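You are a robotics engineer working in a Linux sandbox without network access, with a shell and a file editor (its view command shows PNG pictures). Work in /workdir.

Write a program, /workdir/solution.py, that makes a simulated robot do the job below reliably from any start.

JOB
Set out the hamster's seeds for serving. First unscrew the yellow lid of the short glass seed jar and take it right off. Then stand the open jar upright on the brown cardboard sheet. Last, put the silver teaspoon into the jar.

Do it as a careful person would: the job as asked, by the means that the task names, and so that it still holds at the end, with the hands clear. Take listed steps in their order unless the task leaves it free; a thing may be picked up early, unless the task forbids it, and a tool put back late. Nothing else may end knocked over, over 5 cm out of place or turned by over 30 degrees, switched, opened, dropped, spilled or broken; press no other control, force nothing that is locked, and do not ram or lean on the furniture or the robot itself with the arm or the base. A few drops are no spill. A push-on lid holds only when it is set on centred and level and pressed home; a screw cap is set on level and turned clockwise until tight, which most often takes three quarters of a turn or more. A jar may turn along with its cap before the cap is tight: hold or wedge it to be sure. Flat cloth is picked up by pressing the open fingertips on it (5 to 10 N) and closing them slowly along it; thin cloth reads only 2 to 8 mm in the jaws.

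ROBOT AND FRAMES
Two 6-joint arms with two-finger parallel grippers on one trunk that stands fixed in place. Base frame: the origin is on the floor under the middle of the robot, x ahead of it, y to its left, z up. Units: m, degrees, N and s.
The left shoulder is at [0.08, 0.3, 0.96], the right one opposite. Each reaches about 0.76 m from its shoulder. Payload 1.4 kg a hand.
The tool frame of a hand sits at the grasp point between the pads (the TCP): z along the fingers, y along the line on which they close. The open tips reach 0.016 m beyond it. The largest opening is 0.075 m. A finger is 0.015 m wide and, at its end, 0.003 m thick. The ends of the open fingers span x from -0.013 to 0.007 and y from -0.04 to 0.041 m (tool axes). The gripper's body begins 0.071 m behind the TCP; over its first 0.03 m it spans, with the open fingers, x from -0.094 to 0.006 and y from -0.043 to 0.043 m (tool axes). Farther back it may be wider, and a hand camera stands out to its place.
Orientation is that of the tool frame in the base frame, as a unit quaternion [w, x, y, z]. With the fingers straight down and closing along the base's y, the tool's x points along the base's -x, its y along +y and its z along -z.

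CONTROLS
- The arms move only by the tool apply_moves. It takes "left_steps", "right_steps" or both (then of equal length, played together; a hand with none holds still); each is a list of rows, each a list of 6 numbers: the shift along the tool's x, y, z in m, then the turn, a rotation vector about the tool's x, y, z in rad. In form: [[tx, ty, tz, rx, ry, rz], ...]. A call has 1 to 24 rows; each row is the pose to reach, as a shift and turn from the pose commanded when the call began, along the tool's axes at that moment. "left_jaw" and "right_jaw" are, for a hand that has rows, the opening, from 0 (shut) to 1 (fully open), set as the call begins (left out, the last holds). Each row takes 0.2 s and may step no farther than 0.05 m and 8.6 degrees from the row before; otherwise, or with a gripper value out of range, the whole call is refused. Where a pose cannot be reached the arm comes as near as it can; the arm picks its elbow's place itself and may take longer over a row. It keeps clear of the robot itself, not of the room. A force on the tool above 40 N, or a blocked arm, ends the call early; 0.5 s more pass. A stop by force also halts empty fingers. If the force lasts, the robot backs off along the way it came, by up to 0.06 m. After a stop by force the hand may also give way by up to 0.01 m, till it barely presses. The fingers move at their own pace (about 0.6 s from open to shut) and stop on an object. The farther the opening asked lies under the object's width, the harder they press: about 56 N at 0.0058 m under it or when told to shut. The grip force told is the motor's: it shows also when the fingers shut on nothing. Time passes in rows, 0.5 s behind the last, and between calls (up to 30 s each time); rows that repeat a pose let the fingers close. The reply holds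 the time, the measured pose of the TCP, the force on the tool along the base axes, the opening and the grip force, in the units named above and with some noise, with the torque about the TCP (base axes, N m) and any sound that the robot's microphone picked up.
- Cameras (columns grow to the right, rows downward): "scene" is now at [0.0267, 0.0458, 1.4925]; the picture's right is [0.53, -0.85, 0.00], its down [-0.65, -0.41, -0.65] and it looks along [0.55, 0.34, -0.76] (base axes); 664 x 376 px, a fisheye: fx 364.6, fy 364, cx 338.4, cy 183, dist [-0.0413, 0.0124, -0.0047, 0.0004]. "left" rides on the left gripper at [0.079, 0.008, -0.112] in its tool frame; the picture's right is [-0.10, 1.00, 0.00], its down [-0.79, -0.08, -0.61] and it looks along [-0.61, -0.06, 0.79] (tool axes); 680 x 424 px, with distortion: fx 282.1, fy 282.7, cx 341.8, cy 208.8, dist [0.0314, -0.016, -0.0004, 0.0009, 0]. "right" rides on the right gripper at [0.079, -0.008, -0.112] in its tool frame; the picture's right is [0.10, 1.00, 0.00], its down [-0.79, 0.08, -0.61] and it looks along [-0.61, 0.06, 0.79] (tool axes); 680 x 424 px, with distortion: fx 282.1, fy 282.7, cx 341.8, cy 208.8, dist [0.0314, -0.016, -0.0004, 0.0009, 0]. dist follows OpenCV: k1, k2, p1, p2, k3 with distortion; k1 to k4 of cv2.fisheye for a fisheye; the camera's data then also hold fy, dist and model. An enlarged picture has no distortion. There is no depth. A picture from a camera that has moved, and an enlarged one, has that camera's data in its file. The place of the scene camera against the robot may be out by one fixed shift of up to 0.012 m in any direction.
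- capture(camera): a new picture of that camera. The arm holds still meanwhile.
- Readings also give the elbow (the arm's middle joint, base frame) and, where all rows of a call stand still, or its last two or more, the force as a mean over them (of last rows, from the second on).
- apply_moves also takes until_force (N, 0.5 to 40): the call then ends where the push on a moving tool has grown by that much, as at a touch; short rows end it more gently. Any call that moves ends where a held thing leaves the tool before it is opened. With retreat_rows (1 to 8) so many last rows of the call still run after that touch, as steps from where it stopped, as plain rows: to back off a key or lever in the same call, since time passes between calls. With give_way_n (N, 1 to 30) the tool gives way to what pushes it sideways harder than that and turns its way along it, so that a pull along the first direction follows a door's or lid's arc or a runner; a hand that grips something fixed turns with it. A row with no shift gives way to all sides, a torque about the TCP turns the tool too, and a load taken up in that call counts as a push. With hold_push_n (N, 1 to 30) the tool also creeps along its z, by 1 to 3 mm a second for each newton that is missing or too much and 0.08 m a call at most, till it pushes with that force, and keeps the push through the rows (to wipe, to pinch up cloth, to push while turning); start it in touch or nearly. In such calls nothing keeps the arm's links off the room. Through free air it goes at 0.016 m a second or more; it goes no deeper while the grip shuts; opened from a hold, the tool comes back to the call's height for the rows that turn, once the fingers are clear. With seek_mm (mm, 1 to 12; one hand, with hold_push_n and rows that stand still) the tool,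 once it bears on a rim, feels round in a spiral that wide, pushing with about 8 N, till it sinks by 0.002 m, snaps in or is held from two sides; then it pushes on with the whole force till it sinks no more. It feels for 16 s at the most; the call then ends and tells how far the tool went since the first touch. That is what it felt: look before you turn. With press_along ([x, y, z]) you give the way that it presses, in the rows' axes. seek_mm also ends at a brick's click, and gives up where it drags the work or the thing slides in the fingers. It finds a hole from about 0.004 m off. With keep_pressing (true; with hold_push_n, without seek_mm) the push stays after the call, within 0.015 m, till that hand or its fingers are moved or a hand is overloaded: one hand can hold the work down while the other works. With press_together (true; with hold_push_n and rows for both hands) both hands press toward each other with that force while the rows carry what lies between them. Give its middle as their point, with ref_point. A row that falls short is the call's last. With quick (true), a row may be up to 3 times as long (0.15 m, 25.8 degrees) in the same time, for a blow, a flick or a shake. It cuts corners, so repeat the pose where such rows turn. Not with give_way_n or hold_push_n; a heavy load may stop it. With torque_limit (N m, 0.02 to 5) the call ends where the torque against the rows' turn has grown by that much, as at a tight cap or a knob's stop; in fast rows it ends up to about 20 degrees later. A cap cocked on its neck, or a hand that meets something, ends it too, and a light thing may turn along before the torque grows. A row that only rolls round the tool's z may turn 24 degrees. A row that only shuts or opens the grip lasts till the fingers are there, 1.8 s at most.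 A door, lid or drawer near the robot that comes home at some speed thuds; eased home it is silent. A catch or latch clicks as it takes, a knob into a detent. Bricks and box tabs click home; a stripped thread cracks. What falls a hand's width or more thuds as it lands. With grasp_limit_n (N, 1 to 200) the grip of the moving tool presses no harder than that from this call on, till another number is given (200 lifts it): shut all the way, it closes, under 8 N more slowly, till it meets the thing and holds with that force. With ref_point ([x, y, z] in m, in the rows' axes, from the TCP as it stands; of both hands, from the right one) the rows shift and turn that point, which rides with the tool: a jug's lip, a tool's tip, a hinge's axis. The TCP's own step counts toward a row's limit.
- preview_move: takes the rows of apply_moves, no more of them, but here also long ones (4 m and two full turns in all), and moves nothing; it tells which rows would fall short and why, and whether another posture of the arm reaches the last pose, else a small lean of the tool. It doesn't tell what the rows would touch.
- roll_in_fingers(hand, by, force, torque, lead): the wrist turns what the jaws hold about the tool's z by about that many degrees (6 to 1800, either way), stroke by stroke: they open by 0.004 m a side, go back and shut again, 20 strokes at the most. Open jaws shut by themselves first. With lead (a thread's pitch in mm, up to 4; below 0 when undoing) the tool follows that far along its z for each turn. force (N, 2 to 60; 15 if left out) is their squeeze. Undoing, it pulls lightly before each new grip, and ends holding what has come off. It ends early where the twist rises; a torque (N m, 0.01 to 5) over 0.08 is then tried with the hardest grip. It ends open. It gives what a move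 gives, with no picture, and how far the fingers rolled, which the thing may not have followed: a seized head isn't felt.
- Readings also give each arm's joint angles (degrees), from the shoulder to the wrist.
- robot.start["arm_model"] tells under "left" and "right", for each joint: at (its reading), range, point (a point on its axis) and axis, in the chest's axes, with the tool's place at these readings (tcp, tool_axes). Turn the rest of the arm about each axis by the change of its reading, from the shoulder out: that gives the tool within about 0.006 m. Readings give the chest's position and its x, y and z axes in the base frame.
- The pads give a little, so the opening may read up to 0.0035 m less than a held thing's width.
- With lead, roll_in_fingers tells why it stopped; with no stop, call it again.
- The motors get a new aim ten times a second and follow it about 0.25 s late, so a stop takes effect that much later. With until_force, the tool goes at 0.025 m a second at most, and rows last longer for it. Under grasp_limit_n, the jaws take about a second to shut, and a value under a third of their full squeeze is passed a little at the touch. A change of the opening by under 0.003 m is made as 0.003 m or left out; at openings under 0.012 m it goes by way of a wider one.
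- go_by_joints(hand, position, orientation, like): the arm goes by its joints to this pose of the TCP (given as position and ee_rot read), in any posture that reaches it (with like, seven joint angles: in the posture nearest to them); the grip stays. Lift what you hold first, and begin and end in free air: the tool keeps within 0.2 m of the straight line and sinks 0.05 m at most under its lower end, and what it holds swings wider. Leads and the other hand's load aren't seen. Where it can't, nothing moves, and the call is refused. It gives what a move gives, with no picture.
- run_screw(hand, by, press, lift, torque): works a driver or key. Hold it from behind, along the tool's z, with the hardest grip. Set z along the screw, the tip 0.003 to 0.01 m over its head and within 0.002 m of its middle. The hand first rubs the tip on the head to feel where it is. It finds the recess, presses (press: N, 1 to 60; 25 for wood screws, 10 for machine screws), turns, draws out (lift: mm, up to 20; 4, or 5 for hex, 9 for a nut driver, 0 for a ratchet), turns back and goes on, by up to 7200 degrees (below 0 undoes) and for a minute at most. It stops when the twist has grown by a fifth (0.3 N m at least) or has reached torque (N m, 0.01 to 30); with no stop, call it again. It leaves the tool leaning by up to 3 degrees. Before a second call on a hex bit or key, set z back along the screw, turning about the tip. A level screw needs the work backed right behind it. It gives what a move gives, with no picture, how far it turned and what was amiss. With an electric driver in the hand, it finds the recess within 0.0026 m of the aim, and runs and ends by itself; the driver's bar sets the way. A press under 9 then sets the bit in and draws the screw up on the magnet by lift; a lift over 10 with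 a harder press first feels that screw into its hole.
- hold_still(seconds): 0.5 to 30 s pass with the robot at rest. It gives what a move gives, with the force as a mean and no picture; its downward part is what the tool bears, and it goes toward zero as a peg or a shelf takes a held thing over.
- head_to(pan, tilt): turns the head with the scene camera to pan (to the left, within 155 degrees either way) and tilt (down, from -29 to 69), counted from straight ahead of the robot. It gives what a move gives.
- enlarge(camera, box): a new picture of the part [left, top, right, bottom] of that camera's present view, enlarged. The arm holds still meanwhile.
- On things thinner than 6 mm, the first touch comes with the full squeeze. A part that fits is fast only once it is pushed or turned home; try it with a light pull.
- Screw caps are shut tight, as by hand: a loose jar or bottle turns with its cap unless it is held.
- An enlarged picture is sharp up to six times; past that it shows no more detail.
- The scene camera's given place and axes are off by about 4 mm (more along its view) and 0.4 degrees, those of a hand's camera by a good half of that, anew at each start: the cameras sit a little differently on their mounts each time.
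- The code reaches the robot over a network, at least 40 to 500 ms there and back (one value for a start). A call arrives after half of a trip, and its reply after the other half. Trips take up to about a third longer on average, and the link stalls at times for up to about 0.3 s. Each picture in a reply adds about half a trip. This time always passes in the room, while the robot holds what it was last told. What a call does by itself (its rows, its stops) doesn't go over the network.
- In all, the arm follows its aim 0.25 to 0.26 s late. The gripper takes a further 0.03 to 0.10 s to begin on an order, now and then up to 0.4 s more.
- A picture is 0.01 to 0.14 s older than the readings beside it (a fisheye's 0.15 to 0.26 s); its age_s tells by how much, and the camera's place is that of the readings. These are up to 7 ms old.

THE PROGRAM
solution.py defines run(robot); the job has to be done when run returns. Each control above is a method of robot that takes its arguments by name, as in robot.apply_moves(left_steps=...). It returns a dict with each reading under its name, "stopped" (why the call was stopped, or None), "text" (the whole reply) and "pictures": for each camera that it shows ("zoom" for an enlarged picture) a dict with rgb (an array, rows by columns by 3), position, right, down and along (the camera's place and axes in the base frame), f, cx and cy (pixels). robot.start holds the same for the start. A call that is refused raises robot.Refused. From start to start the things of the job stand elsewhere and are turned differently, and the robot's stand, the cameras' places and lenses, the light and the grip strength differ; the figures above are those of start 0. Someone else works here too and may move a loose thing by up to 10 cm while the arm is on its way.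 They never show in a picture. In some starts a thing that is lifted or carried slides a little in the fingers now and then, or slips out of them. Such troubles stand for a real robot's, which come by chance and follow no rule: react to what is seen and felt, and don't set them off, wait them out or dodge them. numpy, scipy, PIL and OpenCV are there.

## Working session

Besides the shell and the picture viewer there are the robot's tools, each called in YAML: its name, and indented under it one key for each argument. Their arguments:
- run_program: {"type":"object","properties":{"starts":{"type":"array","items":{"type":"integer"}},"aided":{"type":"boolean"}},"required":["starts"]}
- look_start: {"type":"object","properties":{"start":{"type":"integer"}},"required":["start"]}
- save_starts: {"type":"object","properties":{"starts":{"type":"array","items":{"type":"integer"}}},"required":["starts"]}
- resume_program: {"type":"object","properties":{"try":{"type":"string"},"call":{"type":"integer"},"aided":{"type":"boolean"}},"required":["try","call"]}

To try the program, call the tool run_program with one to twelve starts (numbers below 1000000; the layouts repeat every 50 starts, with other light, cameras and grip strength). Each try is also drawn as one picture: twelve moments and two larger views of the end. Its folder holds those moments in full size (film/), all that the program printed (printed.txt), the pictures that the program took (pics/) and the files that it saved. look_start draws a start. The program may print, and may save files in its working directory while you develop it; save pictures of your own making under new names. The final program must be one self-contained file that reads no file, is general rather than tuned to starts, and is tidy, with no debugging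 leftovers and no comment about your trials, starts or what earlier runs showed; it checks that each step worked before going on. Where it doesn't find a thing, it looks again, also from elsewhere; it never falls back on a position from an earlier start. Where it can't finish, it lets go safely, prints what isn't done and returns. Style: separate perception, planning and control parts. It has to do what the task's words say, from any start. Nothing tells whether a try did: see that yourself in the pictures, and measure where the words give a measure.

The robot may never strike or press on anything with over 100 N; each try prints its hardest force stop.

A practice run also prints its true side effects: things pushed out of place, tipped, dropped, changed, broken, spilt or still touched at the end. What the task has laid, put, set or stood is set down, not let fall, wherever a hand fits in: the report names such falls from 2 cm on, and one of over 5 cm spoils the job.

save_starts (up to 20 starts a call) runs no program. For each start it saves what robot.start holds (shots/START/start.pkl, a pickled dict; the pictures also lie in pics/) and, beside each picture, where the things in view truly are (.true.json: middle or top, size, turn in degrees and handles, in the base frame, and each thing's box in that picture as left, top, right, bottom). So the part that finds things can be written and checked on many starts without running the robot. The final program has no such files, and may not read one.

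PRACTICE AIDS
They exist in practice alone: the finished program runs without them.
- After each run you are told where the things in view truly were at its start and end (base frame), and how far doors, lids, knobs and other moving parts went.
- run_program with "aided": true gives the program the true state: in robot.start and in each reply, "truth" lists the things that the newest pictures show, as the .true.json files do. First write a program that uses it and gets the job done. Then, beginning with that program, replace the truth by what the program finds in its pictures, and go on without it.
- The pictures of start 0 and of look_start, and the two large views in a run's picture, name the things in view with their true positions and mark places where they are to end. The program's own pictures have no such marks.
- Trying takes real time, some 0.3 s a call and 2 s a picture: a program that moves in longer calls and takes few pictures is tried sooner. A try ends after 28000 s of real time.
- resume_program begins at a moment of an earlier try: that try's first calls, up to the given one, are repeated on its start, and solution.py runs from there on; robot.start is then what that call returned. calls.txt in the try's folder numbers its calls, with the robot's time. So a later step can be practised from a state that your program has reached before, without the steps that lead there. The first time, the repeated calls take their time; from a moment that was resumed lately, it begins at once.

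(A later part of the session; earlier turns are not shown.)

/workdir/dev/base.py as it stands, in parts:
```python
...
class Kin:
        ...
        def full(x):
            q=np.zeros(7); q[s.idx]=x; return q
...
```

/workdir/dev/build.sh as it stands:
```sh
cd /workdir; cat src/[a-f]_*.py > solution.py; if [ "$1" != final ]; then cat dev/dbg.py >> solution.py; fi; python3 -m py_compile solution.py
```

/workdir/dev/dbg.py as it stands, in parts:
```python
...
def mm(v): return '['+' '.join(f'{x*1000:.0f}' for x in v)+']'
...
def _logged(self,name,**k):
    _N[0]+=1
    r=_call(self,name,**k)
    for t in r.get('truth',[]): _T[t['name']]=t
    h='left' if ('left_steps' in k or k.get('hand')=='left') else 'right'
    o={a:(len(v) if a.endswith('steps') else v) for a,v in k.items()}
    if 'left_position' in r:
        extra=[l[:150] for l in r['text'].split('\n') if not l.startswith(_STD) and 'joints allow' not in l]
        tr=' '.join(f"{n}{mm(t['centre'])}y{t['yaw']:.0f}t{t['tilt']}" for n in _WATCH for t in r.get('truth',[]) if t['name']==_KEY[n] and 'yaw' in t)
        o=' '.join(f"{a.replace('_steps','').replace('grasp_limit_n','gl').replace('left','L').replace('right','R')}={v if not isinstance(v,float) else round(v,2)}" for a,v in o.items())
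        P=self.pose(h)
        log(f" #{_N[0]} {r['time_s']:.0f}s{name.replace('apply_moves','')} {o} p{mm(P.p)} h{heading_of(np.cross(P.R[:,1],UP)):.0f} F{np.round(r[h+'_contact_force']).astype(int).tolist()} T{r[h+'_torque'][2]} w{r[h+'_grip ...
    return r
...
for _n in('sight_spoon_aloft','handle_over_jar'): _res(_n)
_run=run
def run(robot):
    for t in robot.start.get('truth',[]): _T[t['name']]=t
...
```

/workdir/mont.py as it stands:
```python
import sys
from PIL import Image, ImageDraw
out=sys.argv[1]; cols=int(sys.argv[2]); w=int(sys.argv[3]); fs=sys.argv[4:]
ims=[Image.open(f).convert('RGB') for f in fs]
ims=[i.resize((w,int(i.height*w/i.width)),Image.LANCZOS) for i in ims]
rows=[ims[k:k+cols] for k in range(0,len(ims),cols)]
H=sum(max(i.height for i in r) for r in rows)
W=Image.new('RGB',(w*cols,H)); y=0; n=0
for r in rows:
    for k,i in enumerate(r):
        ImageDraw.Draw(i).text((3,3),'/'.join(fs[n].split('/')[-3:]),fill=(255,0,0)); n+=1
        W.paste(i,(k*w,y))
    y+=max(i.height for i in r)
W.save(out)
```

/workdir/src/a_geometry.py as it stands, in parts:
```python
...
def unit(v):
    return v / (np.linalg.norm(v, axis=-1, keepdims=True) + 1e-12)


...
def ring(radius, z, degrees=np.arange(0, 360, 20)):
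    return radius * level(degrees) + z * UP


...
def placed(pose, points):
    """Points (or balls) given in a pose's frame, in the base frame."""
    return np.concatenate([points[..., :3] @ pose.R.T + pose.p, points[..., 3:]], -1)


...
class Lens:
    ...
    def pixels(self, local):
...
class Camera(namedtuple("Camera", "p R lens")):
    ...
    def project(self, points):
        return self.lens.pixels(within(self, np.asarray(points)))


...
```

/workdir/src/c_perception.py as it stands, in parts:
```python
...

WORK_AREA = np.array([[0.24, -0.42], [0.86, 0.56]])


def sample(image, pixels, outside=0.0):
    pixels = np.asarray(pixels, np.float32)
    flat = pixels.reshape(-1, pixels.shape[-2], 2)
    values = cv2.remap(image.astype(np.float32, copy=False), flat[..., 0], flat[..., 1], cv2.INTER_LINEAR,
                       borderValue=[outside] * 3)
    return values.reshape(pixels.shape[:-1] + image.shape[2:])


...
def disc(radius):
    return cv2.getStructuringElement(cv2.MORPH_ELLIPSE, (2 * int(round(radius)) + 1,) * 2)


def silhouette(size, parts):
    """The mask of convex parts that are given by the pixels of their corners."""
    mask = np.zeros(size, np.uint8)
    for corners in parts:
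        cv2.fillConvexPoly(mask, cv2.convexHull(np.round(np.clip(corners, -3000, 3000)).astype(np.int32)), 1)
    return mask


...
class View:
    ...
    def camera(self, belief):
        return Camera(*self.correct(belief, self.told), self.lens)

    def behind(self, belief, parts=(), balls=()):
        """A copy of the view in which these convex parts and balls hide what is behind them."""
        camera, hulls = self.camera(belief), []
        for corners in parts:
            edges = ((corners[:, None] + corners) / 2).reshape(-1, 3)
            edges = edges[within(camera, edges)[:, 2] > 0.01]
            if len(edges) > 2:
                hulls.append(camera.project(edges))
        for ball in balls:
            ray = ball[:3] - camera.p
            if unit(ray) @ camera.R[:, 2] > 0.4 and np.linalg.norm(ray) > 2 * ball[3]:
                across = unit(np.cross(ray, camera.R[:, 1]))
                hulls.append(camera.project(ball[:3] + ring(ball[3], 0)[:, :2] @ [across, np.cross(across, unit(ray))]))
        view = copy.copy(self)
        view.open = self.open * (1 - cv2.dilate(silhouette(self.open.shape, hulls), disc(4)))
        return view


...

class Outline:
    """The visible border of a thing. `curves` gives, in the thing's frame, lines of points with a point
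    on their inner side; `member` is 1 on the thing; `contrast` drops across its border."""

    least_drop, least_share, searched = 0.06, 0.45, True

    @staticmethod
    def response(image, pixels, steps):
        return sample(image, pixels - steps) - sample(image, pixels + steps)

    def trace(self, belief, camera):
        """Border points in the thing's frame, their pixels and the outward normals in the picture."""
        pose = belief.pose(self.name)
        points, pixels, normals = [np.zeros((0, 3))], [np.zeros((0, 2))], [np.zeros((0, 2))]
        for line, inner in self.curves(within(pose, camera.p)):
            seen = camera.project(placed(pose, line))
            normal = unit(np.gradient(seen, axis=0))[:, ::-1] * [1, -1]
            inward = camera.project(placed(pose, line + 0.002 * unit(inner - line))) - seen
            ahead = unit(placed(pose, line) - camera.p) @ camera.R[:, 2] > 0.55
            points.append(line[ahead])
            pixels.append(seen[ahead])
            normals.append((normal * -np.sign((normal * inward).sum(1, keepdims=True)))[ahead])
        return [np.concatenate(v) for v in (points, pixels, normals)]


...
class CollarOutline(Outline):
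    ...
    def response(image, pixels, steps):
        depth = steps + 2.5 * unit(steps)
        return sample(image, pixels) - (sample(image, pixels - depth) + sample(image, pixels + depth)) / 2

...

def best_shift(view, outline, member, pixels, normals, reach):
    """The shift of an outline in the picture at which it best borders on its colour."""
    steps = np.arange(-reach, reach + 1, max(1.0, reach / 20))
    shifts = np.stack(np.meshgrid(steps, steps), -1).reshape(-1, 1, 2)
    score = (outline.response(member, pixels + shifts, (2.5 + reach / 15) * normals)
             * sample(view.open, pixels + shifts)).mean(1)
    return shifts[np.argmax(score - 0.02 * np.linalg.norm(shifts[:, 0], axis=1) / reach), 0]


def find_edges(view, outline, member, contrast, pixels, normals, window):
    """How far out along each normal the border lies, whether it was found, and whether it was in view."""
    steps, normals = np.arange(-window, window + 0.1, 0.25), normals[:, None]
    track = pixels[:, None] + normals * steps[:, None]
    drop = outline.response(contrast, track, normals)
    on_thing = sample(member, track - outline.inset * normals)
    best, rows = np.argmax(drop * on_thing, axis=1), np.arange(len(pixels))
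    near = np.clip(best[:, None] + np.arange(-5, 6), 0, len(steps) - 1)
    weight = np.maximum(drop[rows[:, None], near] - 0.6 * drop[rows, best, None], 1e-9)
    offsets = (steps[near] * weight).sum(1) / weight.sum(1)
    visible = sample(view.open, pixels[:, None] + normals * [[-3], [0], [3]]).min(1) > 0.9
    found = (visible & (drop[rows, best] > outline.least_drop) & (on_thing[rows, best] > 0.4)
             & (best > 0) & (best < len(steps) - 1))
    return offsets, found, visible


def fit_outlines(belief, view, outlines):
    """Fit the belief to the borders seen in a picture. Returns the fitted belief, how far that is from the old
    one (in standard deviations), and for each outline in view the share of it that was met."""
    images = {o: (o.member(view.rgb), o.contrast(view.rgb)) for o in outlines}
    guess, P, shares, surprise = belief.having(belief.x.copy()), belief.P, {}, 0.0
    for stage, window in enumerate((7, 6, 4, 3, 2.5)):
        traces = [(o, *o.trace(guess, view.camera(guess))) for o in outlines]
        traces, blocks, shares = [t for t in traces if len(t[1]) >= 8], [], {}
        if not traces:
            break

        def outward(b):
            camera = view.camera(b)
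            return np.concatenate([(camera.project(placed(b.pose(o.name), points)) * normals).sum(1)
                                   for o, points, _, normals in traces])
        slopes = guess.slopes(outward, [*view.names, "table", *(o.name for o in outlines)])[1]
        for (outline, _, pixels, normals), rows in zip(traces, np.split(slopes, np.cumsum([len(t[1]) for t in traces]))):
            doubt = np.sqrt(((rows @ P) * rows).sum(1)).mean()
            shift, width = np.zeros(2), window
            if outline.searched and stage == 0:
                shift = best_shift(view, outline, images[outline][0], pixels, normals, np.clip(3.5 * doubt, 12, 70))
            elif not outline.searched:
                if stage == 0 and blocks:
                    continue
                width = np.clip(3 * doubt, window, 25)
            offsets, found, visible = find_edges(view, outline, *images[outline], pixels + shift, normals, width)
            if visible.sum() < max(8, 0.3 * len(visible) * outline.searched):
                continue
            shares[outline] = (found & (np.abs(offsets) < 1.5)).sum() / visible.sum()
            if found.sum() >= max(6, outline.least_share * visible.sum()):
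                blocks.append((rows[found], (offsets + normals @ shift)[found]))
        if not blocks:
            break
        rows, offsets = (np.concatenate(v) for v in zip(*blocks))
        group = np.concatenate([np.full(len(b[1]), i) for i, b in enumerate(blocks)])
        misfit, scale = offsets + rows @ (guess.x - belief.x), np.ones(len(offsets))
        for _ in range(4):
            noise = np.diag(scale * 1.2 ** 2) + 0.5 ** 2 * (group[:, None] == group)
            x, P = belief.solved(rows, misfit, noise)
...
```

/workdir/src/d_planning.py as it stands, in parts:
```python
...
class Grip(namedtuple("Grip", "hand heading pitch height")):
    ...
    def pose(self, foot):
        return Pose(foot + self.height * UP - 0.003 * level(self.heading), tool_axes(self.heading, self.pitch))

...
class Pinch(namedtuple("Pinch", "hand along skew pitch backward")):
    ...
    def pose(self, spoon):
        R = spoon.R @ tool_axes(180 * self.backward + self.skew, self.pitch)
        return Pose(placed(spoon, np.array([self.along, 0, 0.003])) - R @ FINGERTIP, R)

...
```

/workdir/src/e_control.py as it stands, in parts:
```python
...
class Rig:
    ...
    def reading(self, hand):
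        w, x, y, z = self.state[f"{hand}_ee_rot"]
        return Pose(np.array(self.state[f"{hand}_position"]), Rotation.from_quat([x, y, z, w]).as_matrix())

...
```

```bash
cd /workdir && sed -n 1,85p runs/010_start5/log.txt | cut -c1-170; ls runs/010_start5/*.jpg | head -30 | xargs -n1 basename | tr '\n' ' '
```

```text
== withdraw
 #1 2s L=9 p[268 419 950] h-0 F[2 0 -1] T0.0 w74.9 jar[473 -101 799]y-133t0 lid[473 -101 844]y-133t0  
 #2 5s R=8 p[269 -399 949] h-0 F[4 0 1] T-0.05 w74.9 jar[473 -101 799]y-133t0 lid[473 -101 844]y-133t0  
== survey
 #3 6shead_to pan=5 tilt=57 p[268 -399 949] h-0 F[3 0 1] T-0.04 w74.9 jar[473 -101 799]y-133t0 lid[473 -101 844]y-133t0  
note jar [480 -104] y0 score 0.90 err[7 -3] y-133
note sheet [543 168] y18 score 0.92 err[7 -5] y19
look#6 scene s0.8 sheet1.00 jar1.00 table1.00 table1.00 jar[478 -103] err[5 -2] 
look#7 scene s0.8 jar1.00 table1.00 table1.00 jar[478 -104] err[5 -3] 
note spoon [550 24] y5 score 0.80 err[8 -2] y8
note spoon [547 22] y9 score 0.95 err[5 -4] y8
== open_jar
== approach ('right', 80, 6, np.float64(0.026))
 #9 15s R=24 p[459 -185 887] h80 F[-5 2 1] T-0.05 w74.9 jar[473 -101 799]y-133t0 lid[473 -101 844]y-133t0  
 #10 16s R=1 p[459 -185 887] h80 F[-3 2 0] T-0.03 w74.9 jar[473 -101 799]y-133t0 lid[473 -101 844]y-133t0  
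look#11 right s2.6 jar0.75 jar[485 -99] err[12 2] 
 #12 19s R=7 p[472 -179 784] h80 F[-2 0 2] T0.04 w74.9 jar[473 -101 799]y-133t0 lid[473 -101 844]y-133t0  
look#13 right s1.5 jar0.88 jar[485 -98] err[12 3] 
 #14 20s R=3 p[474 -149 777] h80 F[-1 -2 1] T0.05 w74.9 jar[473 -101 799]y-133t0 lid[473 -101 844]y-133t0  
look#15 right s1.6 jar0.79 jar[487 -98] err[14 3] 
 #16 22s R=2 p[478 -150 778] h80 F[-2 0 -1] T0.04 w74.9 jar[473 -101 799]y-133t0 lid[473 -101 844]y-133t0  
 #17 24s R=7 p[486 -101 771] h80 F[-2 -1 3] T0.06 w74.9 jar[473 -101 799]y-133t0 lid[473 -101 844]y-133t0  
 #18 25s R=2 R_jaw=0.0 gl=200.0 p[487 -101 771] h80 F[-2 -1 2] T-0.01 w65.2 jar[475 -101 799]y-133t0 lid[475 -101 844]y-133t0  
== approach ('left', np.float64(-65.0), 30, np.float64(0.099))
 #19 30s L=21 p[437 8 927] h-65 F[1 0 2] T0.04 w74.9 jar[475 -101 799]y-133t0 lid[475 -101 844]y-133t0  
look#20 left s0.6 table1.00 jar[487 -98] err[12 3] 
look#21 scene s0.9 jar0.88 table1.00 table0.65 jar[489 -98] err[14 3] 
 #22 33s L=4 p[457 -33 889] h-66 F[-4 3 0] T-0.06 w74.9 jar[475 -101 799]y-133t0 lid[475 -101 844]y-133t0  
look#23 left s0.9 table0.80 jar[489 -98] err[14 3] 
look#24 scene s0.8 jar0.92 table0.71 table0.65 jar[488 -98] err[13 3] 
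 #25 36s L=3 p[470 -58 869] h-65 F[-4 3 2] T-0.09 w74.9 jar[475 -101 799]y-133t0 lid[475 -101 844]y-133t0  
look#26 left s0.5 jar0.00 table0.78 jar[488 -98] err[13 3] {'jar': False, 'table': True}
look#27 scene s0.4 jar0.58 table0.43 table0.65 jar[488 -98] err[13 3] 
!! approach the left hand's camera does not show the jar
!! open_jar the left hand's camera does not show the jar
== withdraw
== release
 #28 38s R=2 R_jaw=1.0 gl=200.0 p[487 -100 770] h80 F[-1 0 2] T-0.01 w74.9 jar[475 -101 799]y-133t0 lid[475 -101 844]y-133t0  
 #29 40s R=8 p[474 -172 776] h80 F[0 1 -3] T-0.09 w74.9 jar[475 -101 799]y-133t0 lid[475 -101 844]y-133t0  
 #30 46s L=24 p[268 416 946] h-0 F[3 2 0] T0.04 w74.9 jar[475 -101 799]y-133t0 lid[475 -101 844]y-133t0  
 #31 52s R=24 p[270 -403 951] h0 F[-4 1 -4] T0.05 w74.9 jar[475 -101 799]y-133t0 lid[475 -101 844]y-133t0  
 #32 52s R=1 p[270 -403 952] h0 F[0 1 -3] T0.02 w74.9 jar[475 -101 799]y-133t0 lid[475 -101 844]y-133t0  
== survey
note jar [492 -100] y0 score 0.90 err[17 1] y-133
note sheet [552 174] y18 score 0.93 err[16 1] y19
look#34 scene s0.5 sheet1.00 jar0.98 table1.00 table1.00 jar[489 -98] err[14 3] 
look#35 scene s1.5 jar0.97 table1.00 table1.00 jar[489 -98] err[14 3] 
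note spoon [558 30] y5 score 0.79 err[16 4] y8
note spoon [555 28] y9 score 0.95 err[13 2] y8
== open_jar
== approach ('right', 80, 6, np.float64(0.026))
 #37 61s R=24 p[473 -185 885] h79 F[-2 -1 3] T-0.01 w74.9 jar[475 -101 799]y-133t0 lid[475 -101 844]y-133t0  
 #38 62s R=1 p[474 -185 886] h79 F[-2 0 2] T-0.01 w74.9 jar[475 -101 799]y-133t0 lid[475 -101 844]y-133t0  
look#39 right s2.4 jar0.66 table1.00 jar[493 -101] err[18 -0] 
 #40 65s R=7 p[484 -183 779] h80 F[-2 0 3] T-0.01 w74.9 jar[475 -101 799]y-133t0 lid[475 -101 844]y-133t0  
look#41 right s0.7 jar0.82 jar[493 -102] err[18 -1] 
 #42 66s R=3 p[483 -152 775] h80 F[1 -1 2] T0.04 w74.9 jar[475 -101 799]y-133t0 lid[475 -101 844]y-133t0  
look#43 right s0.6 jar0.79 jar[494 -102] err[19 -1] 
 #44 68s R=2 p[483 -153 774] h80 F[2 0 -1] T0.02 w74.9 jar[475 -101 799]y-133t0 lid[475 -101 844]y-133t0  
 #45 69s R=2 p[483 -153 774] h80 F[0 0 -2] T0.03 w74.9 jar[475 -101 799]y-133t0 lid[475 -101 844]y-133t0  
 #46 70s R=2 p[485 -154 777] h80 F[1 1 -2] T0.01 w74.9 jar[475 -101 799]y-133t0 lid[475 -101 844]y-133t0  
 #47 72s R=7 p[495 -104 775] h80 F[-3 -2 5] T0.11 w74.9 jar[475 -101 799]y-133t0 lid[475 -101 844]y-133t0  
 #48 73s R=2 p[495 -106 773] h80 F[-1 0 2] T0.01 w74.9 jar[475 -101 799]y-133t0 lid[475 -101 844]y-133t0  
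 #49 74s R=2 p[492 -105 770] h80 F[-1 -1 1] T-0.02 w74.9 jar[475 -101 799]y-133t0 lid[475 -101 844]y-133t0  
 #50 75s R=2 R_jaw=0.0 gl=200.0 p[492 -105 771] h80 F[1 -1 1] T0.04 w65.2 jar[476 -101 799]y-133t0 lid[476 -101 844]y-133t0  
== approach ('left', np.float64(-62.5), 30, np.float64(0.099))
 #51 80s L=21 p[434 1 917] h-63 F[0 0 2] T0.03 w74.9 jar[476 -101 799]y-133t0 lid[476 -101 844]y-133t0  
look#52 left s0.1 table0.97 jar[494 -102] err[18 -1] 
look#53 scene s0.4 jar0.91 table1.00 table0.61 jar[494 -102] err[18 -1] 
 #54 83s L=4 p[454 -34 882] h-63 F[-3 3 1] T-0.02 w74.9 jar[476 -101 799]y-133t0 lid[476 -101 844]y-133t0  
look#55 left s0.1 jar0.00 table0.81 jar[494 -102] err[18 -1] {'jar': False, 'table': True}
look#56 scene s0.3 jar0.88 table0.64 table0.61 jar[494 -102] err[18 -1] 
 #57 86s L=3 p[470 -62 869] h-62 F[-4 4 1] T-0.06 w74.9 jar[476 -101 799]y-133t0 lid[476 -101 844]y-133t0  
look#58 left s0.6 jar0.05 table0.81 jar[494 -102] err[18 -1] {'jar': False, 'table': True}
look#59 scene s0.1 table0.36 table0.61 jar[494 -102] err[18 -1] 
!! approach the jar is not where it was
!! open_jar the jar is not where it was
== withdraw
== release
 #60 88s R=2 R_jaw=1.0 gl=200.0 p[492 -105 770] h80 F[0 0 1] T-0.06 w74.9 jar[476 -101 799]y-133t0 lid[476 -101 844]y-133t0  
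 #61 91s R=8 p[480 -180 775] h80 F[-1 1 -2] T-0.08 w74.9 jar[476 -101 799]y-133t0 lid[476 -101 844]y-133t0  
 #62 96s L=24 p[269 413 946] h-0 F[6 1 2] T0.06 w74.9 jar[476 -101 799]y-133t0 lid[476 -101 844]y-133t0  
 #63 97s L=1 p[269 413 946] h-0 F[3 0 0] T0.05 w74.9 jar[476 -101 799]y-133t0 lid[476 -101 844]y-133t0  
 #64 102s R=24 p[271 -402 949] h1 F[0 1 -2] T0.02 w74.9 jar[476 -101 799]y-133t0 lid[476 -101 844]y-133t0  
== survey
v006_scene.jpg v007_scene.jpg v011_right.jpg v013_right.jpg v015_right.jpg v020_left.jpg v021_scene.jpg v023_left.jpg v024_scene.jpg v026_left.jpg v027_scene.jpg v034_scene.jpg v035_scene.jpg v039_right.jpg v041_right.jpg v043_right.jpg v052_left.jpg v053_scene.jpg v055_left.jpg v056_scene.jpg v058_left.jpg v059_scene.jpg v066_scene.jpg v067_scene.jpg v070_right.jpg v072_right.jpg v074_right.jpg v082_left.jpg v083_scene.jpg v085_left.jpg 
```

```bash
cd /workdir/runs/010_start5 && python3 ../../mont.py /tmp/m.png 3 560 v011_right.jpg v013_right.jpg v015_right.jpg v020_left.jpg v023_left.jpg v026_left.jpg v021_scene.jpg v024_scene.jpg v027_scene.jpg
```

```text
(no output)
```

View /tmp/m.png

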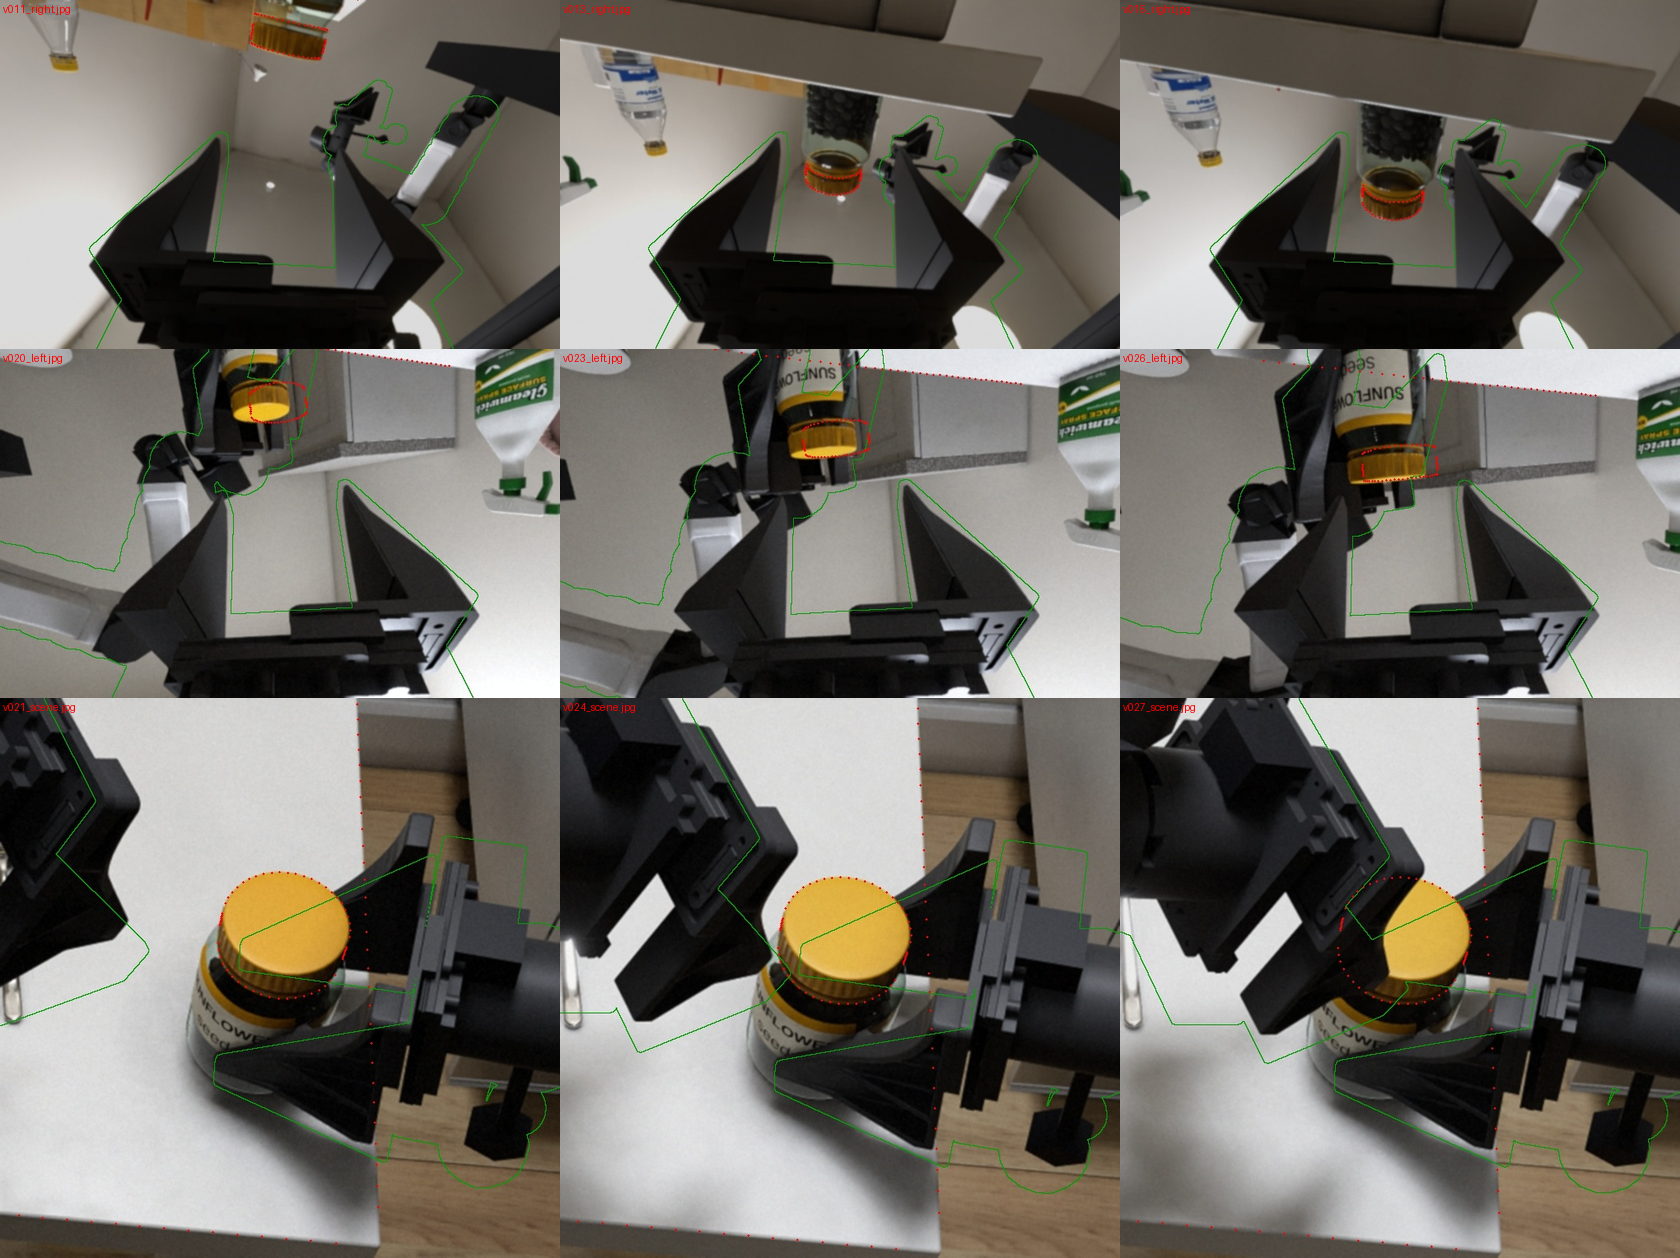

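```bash
cd /workdir && grep -n "\.open\b" src/*.py
```

```text
src/c_perception.py:65:        self.open = np.ones(palest.shape, np.float32)
src/c_perception.py:84:        view.open = self.open * (1 - cv2.dilate(silhouette(self.open.shape, hulls), disc(4)))
src/c_perception.py:97:        self.rgb, self.open = sample(view.rgb, pixels), (sample(view.open, pixels) > 0.99) & ahead
src/c_perception.py:106:        pixel, degrees, score = best_match(inside, around, self.open, shape, margin / self.cell, turns,
src/c_perception.py:134:    pale = cv2.morphologyEx(((paleness(top.rgb) > 0.6) & top.open).astype(np.uint8), cv2.MORPH_OPEN, disc(3))
src/c_perception.py:172:    top.open &= top.inland > 0
src/c_perception.py:183:    top.open &= top.inland > 0.004
src/c_perception.py:194:    covered = cv2.morphologyEx(((paleness(view.rgb) < 0.4) * view.open).astype(np.uint8), cv2.MORPH_OPEN, disc(1))
src/c_perception.py:195:    standing, heights = top.open & (top.inland > 0.012), np.zeros(top.open.shape)
src/c_perception.py:216:    away = np.linalg.norm(np.moveaxis(np.indices(view.open.shape)[::-1], 0, -1) - bowl, axis=-1) / scale
src/c_perception.py:218:    pixel, _, score = best_match(new, 1 - new, view.open, shape, 0.003 * scale, range(-24, 25, 4),
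src/c_perception.py:228:    return sample(change(view, earlier) * view.open, view.camera(belief).project(placed(belief.pose("jar"), lines))).mean(1).max()
src/c_perception.py:341:             * sample(view.open, pixels + shifts)).mean(1)
src/c_perception.py:355:    visible = sample(view.open, pixels[:, None] + normals * [[-3], [0], [3]]).min(1) > 0.9
src/f_job.py:22:        pixels, size = self.wide.camera(self.belief).project(points), np.array(self.wide.open.shape[::-1])
```

```bash
cd /workdir && python3 - <<'E'
s=open('src/c_perception.py').read()
s=s.replace('''        self.open = np.ones(palest.shape, np.float32)

''','''        self.depth = np.full(palest.shape, FAR, np.float32)  # how far each pixel sees before something hides the rest

    @property
    def open(self):
        return self.depth == FAR

''')
s=s.replace("WORK_AREA = np.array([[0.24, -0.42], [0.86, 0.56]])\n","WORK_AREA = np.array([[0.24, -0.42], [0.86, 0.56]])\nFAR = 9.0\n")
s=s.replace('''                hulls.append(camera.project(edges))
''','''                hulls.append(edges)
''').replace('''                hulls.append(camera.project(ball[:3] + ring(ball[3], 0)[:, :2] @ [across, np.cross(across, unit(ray))]))
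        view = copy.copy(self)
        view.open = self.open * (1 - cv2.dilate(silhouette(self.open.shape, hulls), disc(4)))
''','''                hulls.append(ball[:3] + ring(ball[3], 0)[:, :2] @ [across, np.cross(across, unit(ray))])
        depth = np.full_like(self.depth, FAR)
        for distance, i in sorted(((np.linalg.norm(hull.mean(0) - camera.p), i) for i, hull in enumerate(hulls)), reverse=True):
            fill_hull(depth, camera.project(hulls[i]), distance)
        view = copy.copy(self)
        view.depth = np.minimum(self.depth, cv2.erode(depth, disc(4)))
''')
s=s.replace('''def silhouette(size, parts):''','''def fill_hull(image, pixels, value):
    cv2.fillConvexPoly(image, cv2.convexHull(np.round(np.clip(pixels, -3000, 3000)).astype(np.int32)), value)


def silhouette(size, parts):''').replace('''        cv2.fillConvexPoly(mask, cv2.convexHull(np.round(np.clip(corners, -3000, 3000)).astype(np.int32)), 1)
''','''        fill_hull(mask, corners, 1)
''')
s=s.replace('''        """Border points in the thing's frame, their pixels and the outward normals in the picture."""
''','')
s=s.replace('''        return [np.concatenate(v) for v in (points, pixels, normals)]
''','''        points, pixels, normals = map(np.concatenate, (points, pixels, normals))
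        return Trace(points, pixels, normals, np.linalg.norm(placed(pose, points) - camera.p, axis=1))
''')
s=s.replace('''class Outline:
''','''Trace = namedtuple("Trace", "points pixels normals ranges")  # a border: on the thing, in the picture, and how far off


class Outline:
''')
s=s.replace('''def best_shift(view, outline, member, pixels, normals, reach):''','''def best_shift(view, outline, member, trace, reach):''')
s=s.replace('''    score = (outline.response(member, pixels + shifts, (2.5 + reach / 15) * normals)
             * sample(view.open, pixels + shifts)).mean(1)''','''    score = (outline.response(member, trace.pixels + shifts, (2.5 + reach / 15) * trace.normals)
             * (sample(view.depth, trace.pixels + shifts) > trace.ranges)).mean(1)''')
s=s.replace('''def find_edges(view, outline, member, contrast, pixels, normals, window):''','''def find_edges(view, outline, member, contrast, trace, window):''')
s=s.replace('''    steps, normals = np.arange(-window, window + 0.1, 0.25), normals[:, None]
''','''    steps, pixels, normals = np.arange(-window, window + 0.1, 0.25), trace.pixels, trace.normals[:, None]
''')
s=s.replace('''sample(view.open, pixels[:, None] + normals * [[-3], [0], [3]]).min(1) > 0.9''','''sample(view.depth, pixels[:, None] + normals * [[-3], [0], [3]]).min(1) > trace.ranges''')
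s=s.replace('''        traces = [(o, *o.trace(guess, view.camera(guess))) for o in outlines]
        traces, blocks, shares = [t for t in traces if len(t[1]) >= 8], [], {}
''','''        traces = {o: o.trace(guess, view.camera(guess)) for o in outlines}
        traces, blocks, shares = {o: t for o, t in traces.items() if len(t.points) >= 8}, [], {}
''')
s=s.replace('''            return np.concatenate([(camera.project(placed(b.pose(o.name), points)) * normals).sum(1)
                                   for o, points, _, normals in traces])''','''            return np.concatenate([(camera.project(placed(b.pose(o.name), t.points)) * t.normals).sum(1)
                                   for o, t in traces.items()])''')
s=s.replace('''        for (outline, _, pixels, normals), rows in zip(traces, np.split(slopes, np.cumsum([len(t[1]) for t in traces]))):''','''        ends = np.cumsum([len(t.points) for t in traces.values()])
        for (outline, trace), rows in zip(traces.items(), np.split(slopes, ends)):''')
s=s.replace("images[outline][0], pixels, normals, np.clip","images[outline][0], trace, np.clip")
s=s.replace("find_edges(view, outline, *images[outline], pixels + shift, normals, width)","find_edges(view, outline, *images[outline],\n                                                 trace._replace(pixels=trace.pixels + shift), width)")
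s=s.replace("(offsets + normals @ shift)[found]","(offsets + trace.normals @ shift)[found]")
open('src/c_perception.py','w').write(s)
s=open('dev/dbg.py').read()
s=s.replace("p{mm(P.p)} h","p{mm(P.p)} d{mm(P.p-self.reading(h).p)} h")
s=s.replace("_run=run\n","Job.ROUNDS=7\n_run=run\n")
open('dev/dbg.py','w').write(s)
E
sh dev/build.sh
```

```text
(no output)
```

run_program:
  starts: [5]
  aided: true

```text
start 5: the program ran to its end; ended at 249 s after 144 calls; force stops 0; side effects: none; picture: runs/011_start5/film.png
truly, at the start (base frame, m): seed jar middle [0.473, -0.101, 0.799], turned -133.0 degrees; cardboard offcut middle [0.536, 0.173, 0.752], turned 19.0 degrees; teaspoon middle [0.542, 0.026, 0.757], turned 8.0 degrees; seed jar lid middle [0.473, -0.101, 0.844], turned -133.0 degrees; direction lever middle [0.704, 0.311, 0.814], turned to -24.0 degrees (shut -24.0, open 24.0); lantern switch middle [0.712, 0.27, 0.798], turned to -11.0 degrees (shut -11.0, open 11.0); speed dial middle [0.712, 0.363, 0.802], turned to 0.0 degrees (shut -120.0, open 120.0); water dish middle [0.7, 0.18, 0.765], turned -90.0 degrees; belt switch middle [0.712, 0.418, 0.798], turned to -11.0 degrees (shut -11.0, open 11.0); lap reset button middle [0.764, 0.284, 0.814], slid to -0.0 (shut 0.0, open 0.002); sponge middle [0.7, 0.07, 0.766]
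truly, at the end (base frame, m): seed jar middle [0.539, 0.174, 0.803], turned -103.0 degrees; cardboard offcut middle [0.536, 0.173, 0.752], turned 19.0 degrees; teaspoon middle [0.54, 0.167, 0.83], turned 121.0 degrees
truly, parts that move: direction lever turns from -24 (shut) to 24 (open) degrees: -24 at the start, -24 to -24 on the way, -24 at the end; lantern switch turns from -11 (shut) to 11 (open) degrees: -11 at the start, -11 to -11 on the way, -11 at the end; speed dial turns from -120 (shut) to 120 (open) degrees: 0 at the start, 0 to 0 on the way, 0 at the end; belt switch turns from -11 (shut) to 11 (open) degrees: -11 at the start, -11 to -11 on the way, -11 at the end; lap reset button slides from 0 (shut) to 2 (open) mm: -0 at the start, -0 to -0 on the way, -0 at the end; spray bottle trigger turns from 0 (shut) to 20 (open) degrees: -0 at the start, -0 to -0 on the way, -0 at the end
Done: the open jar stands on the cardboard sheet with the teaspoon in it.
```

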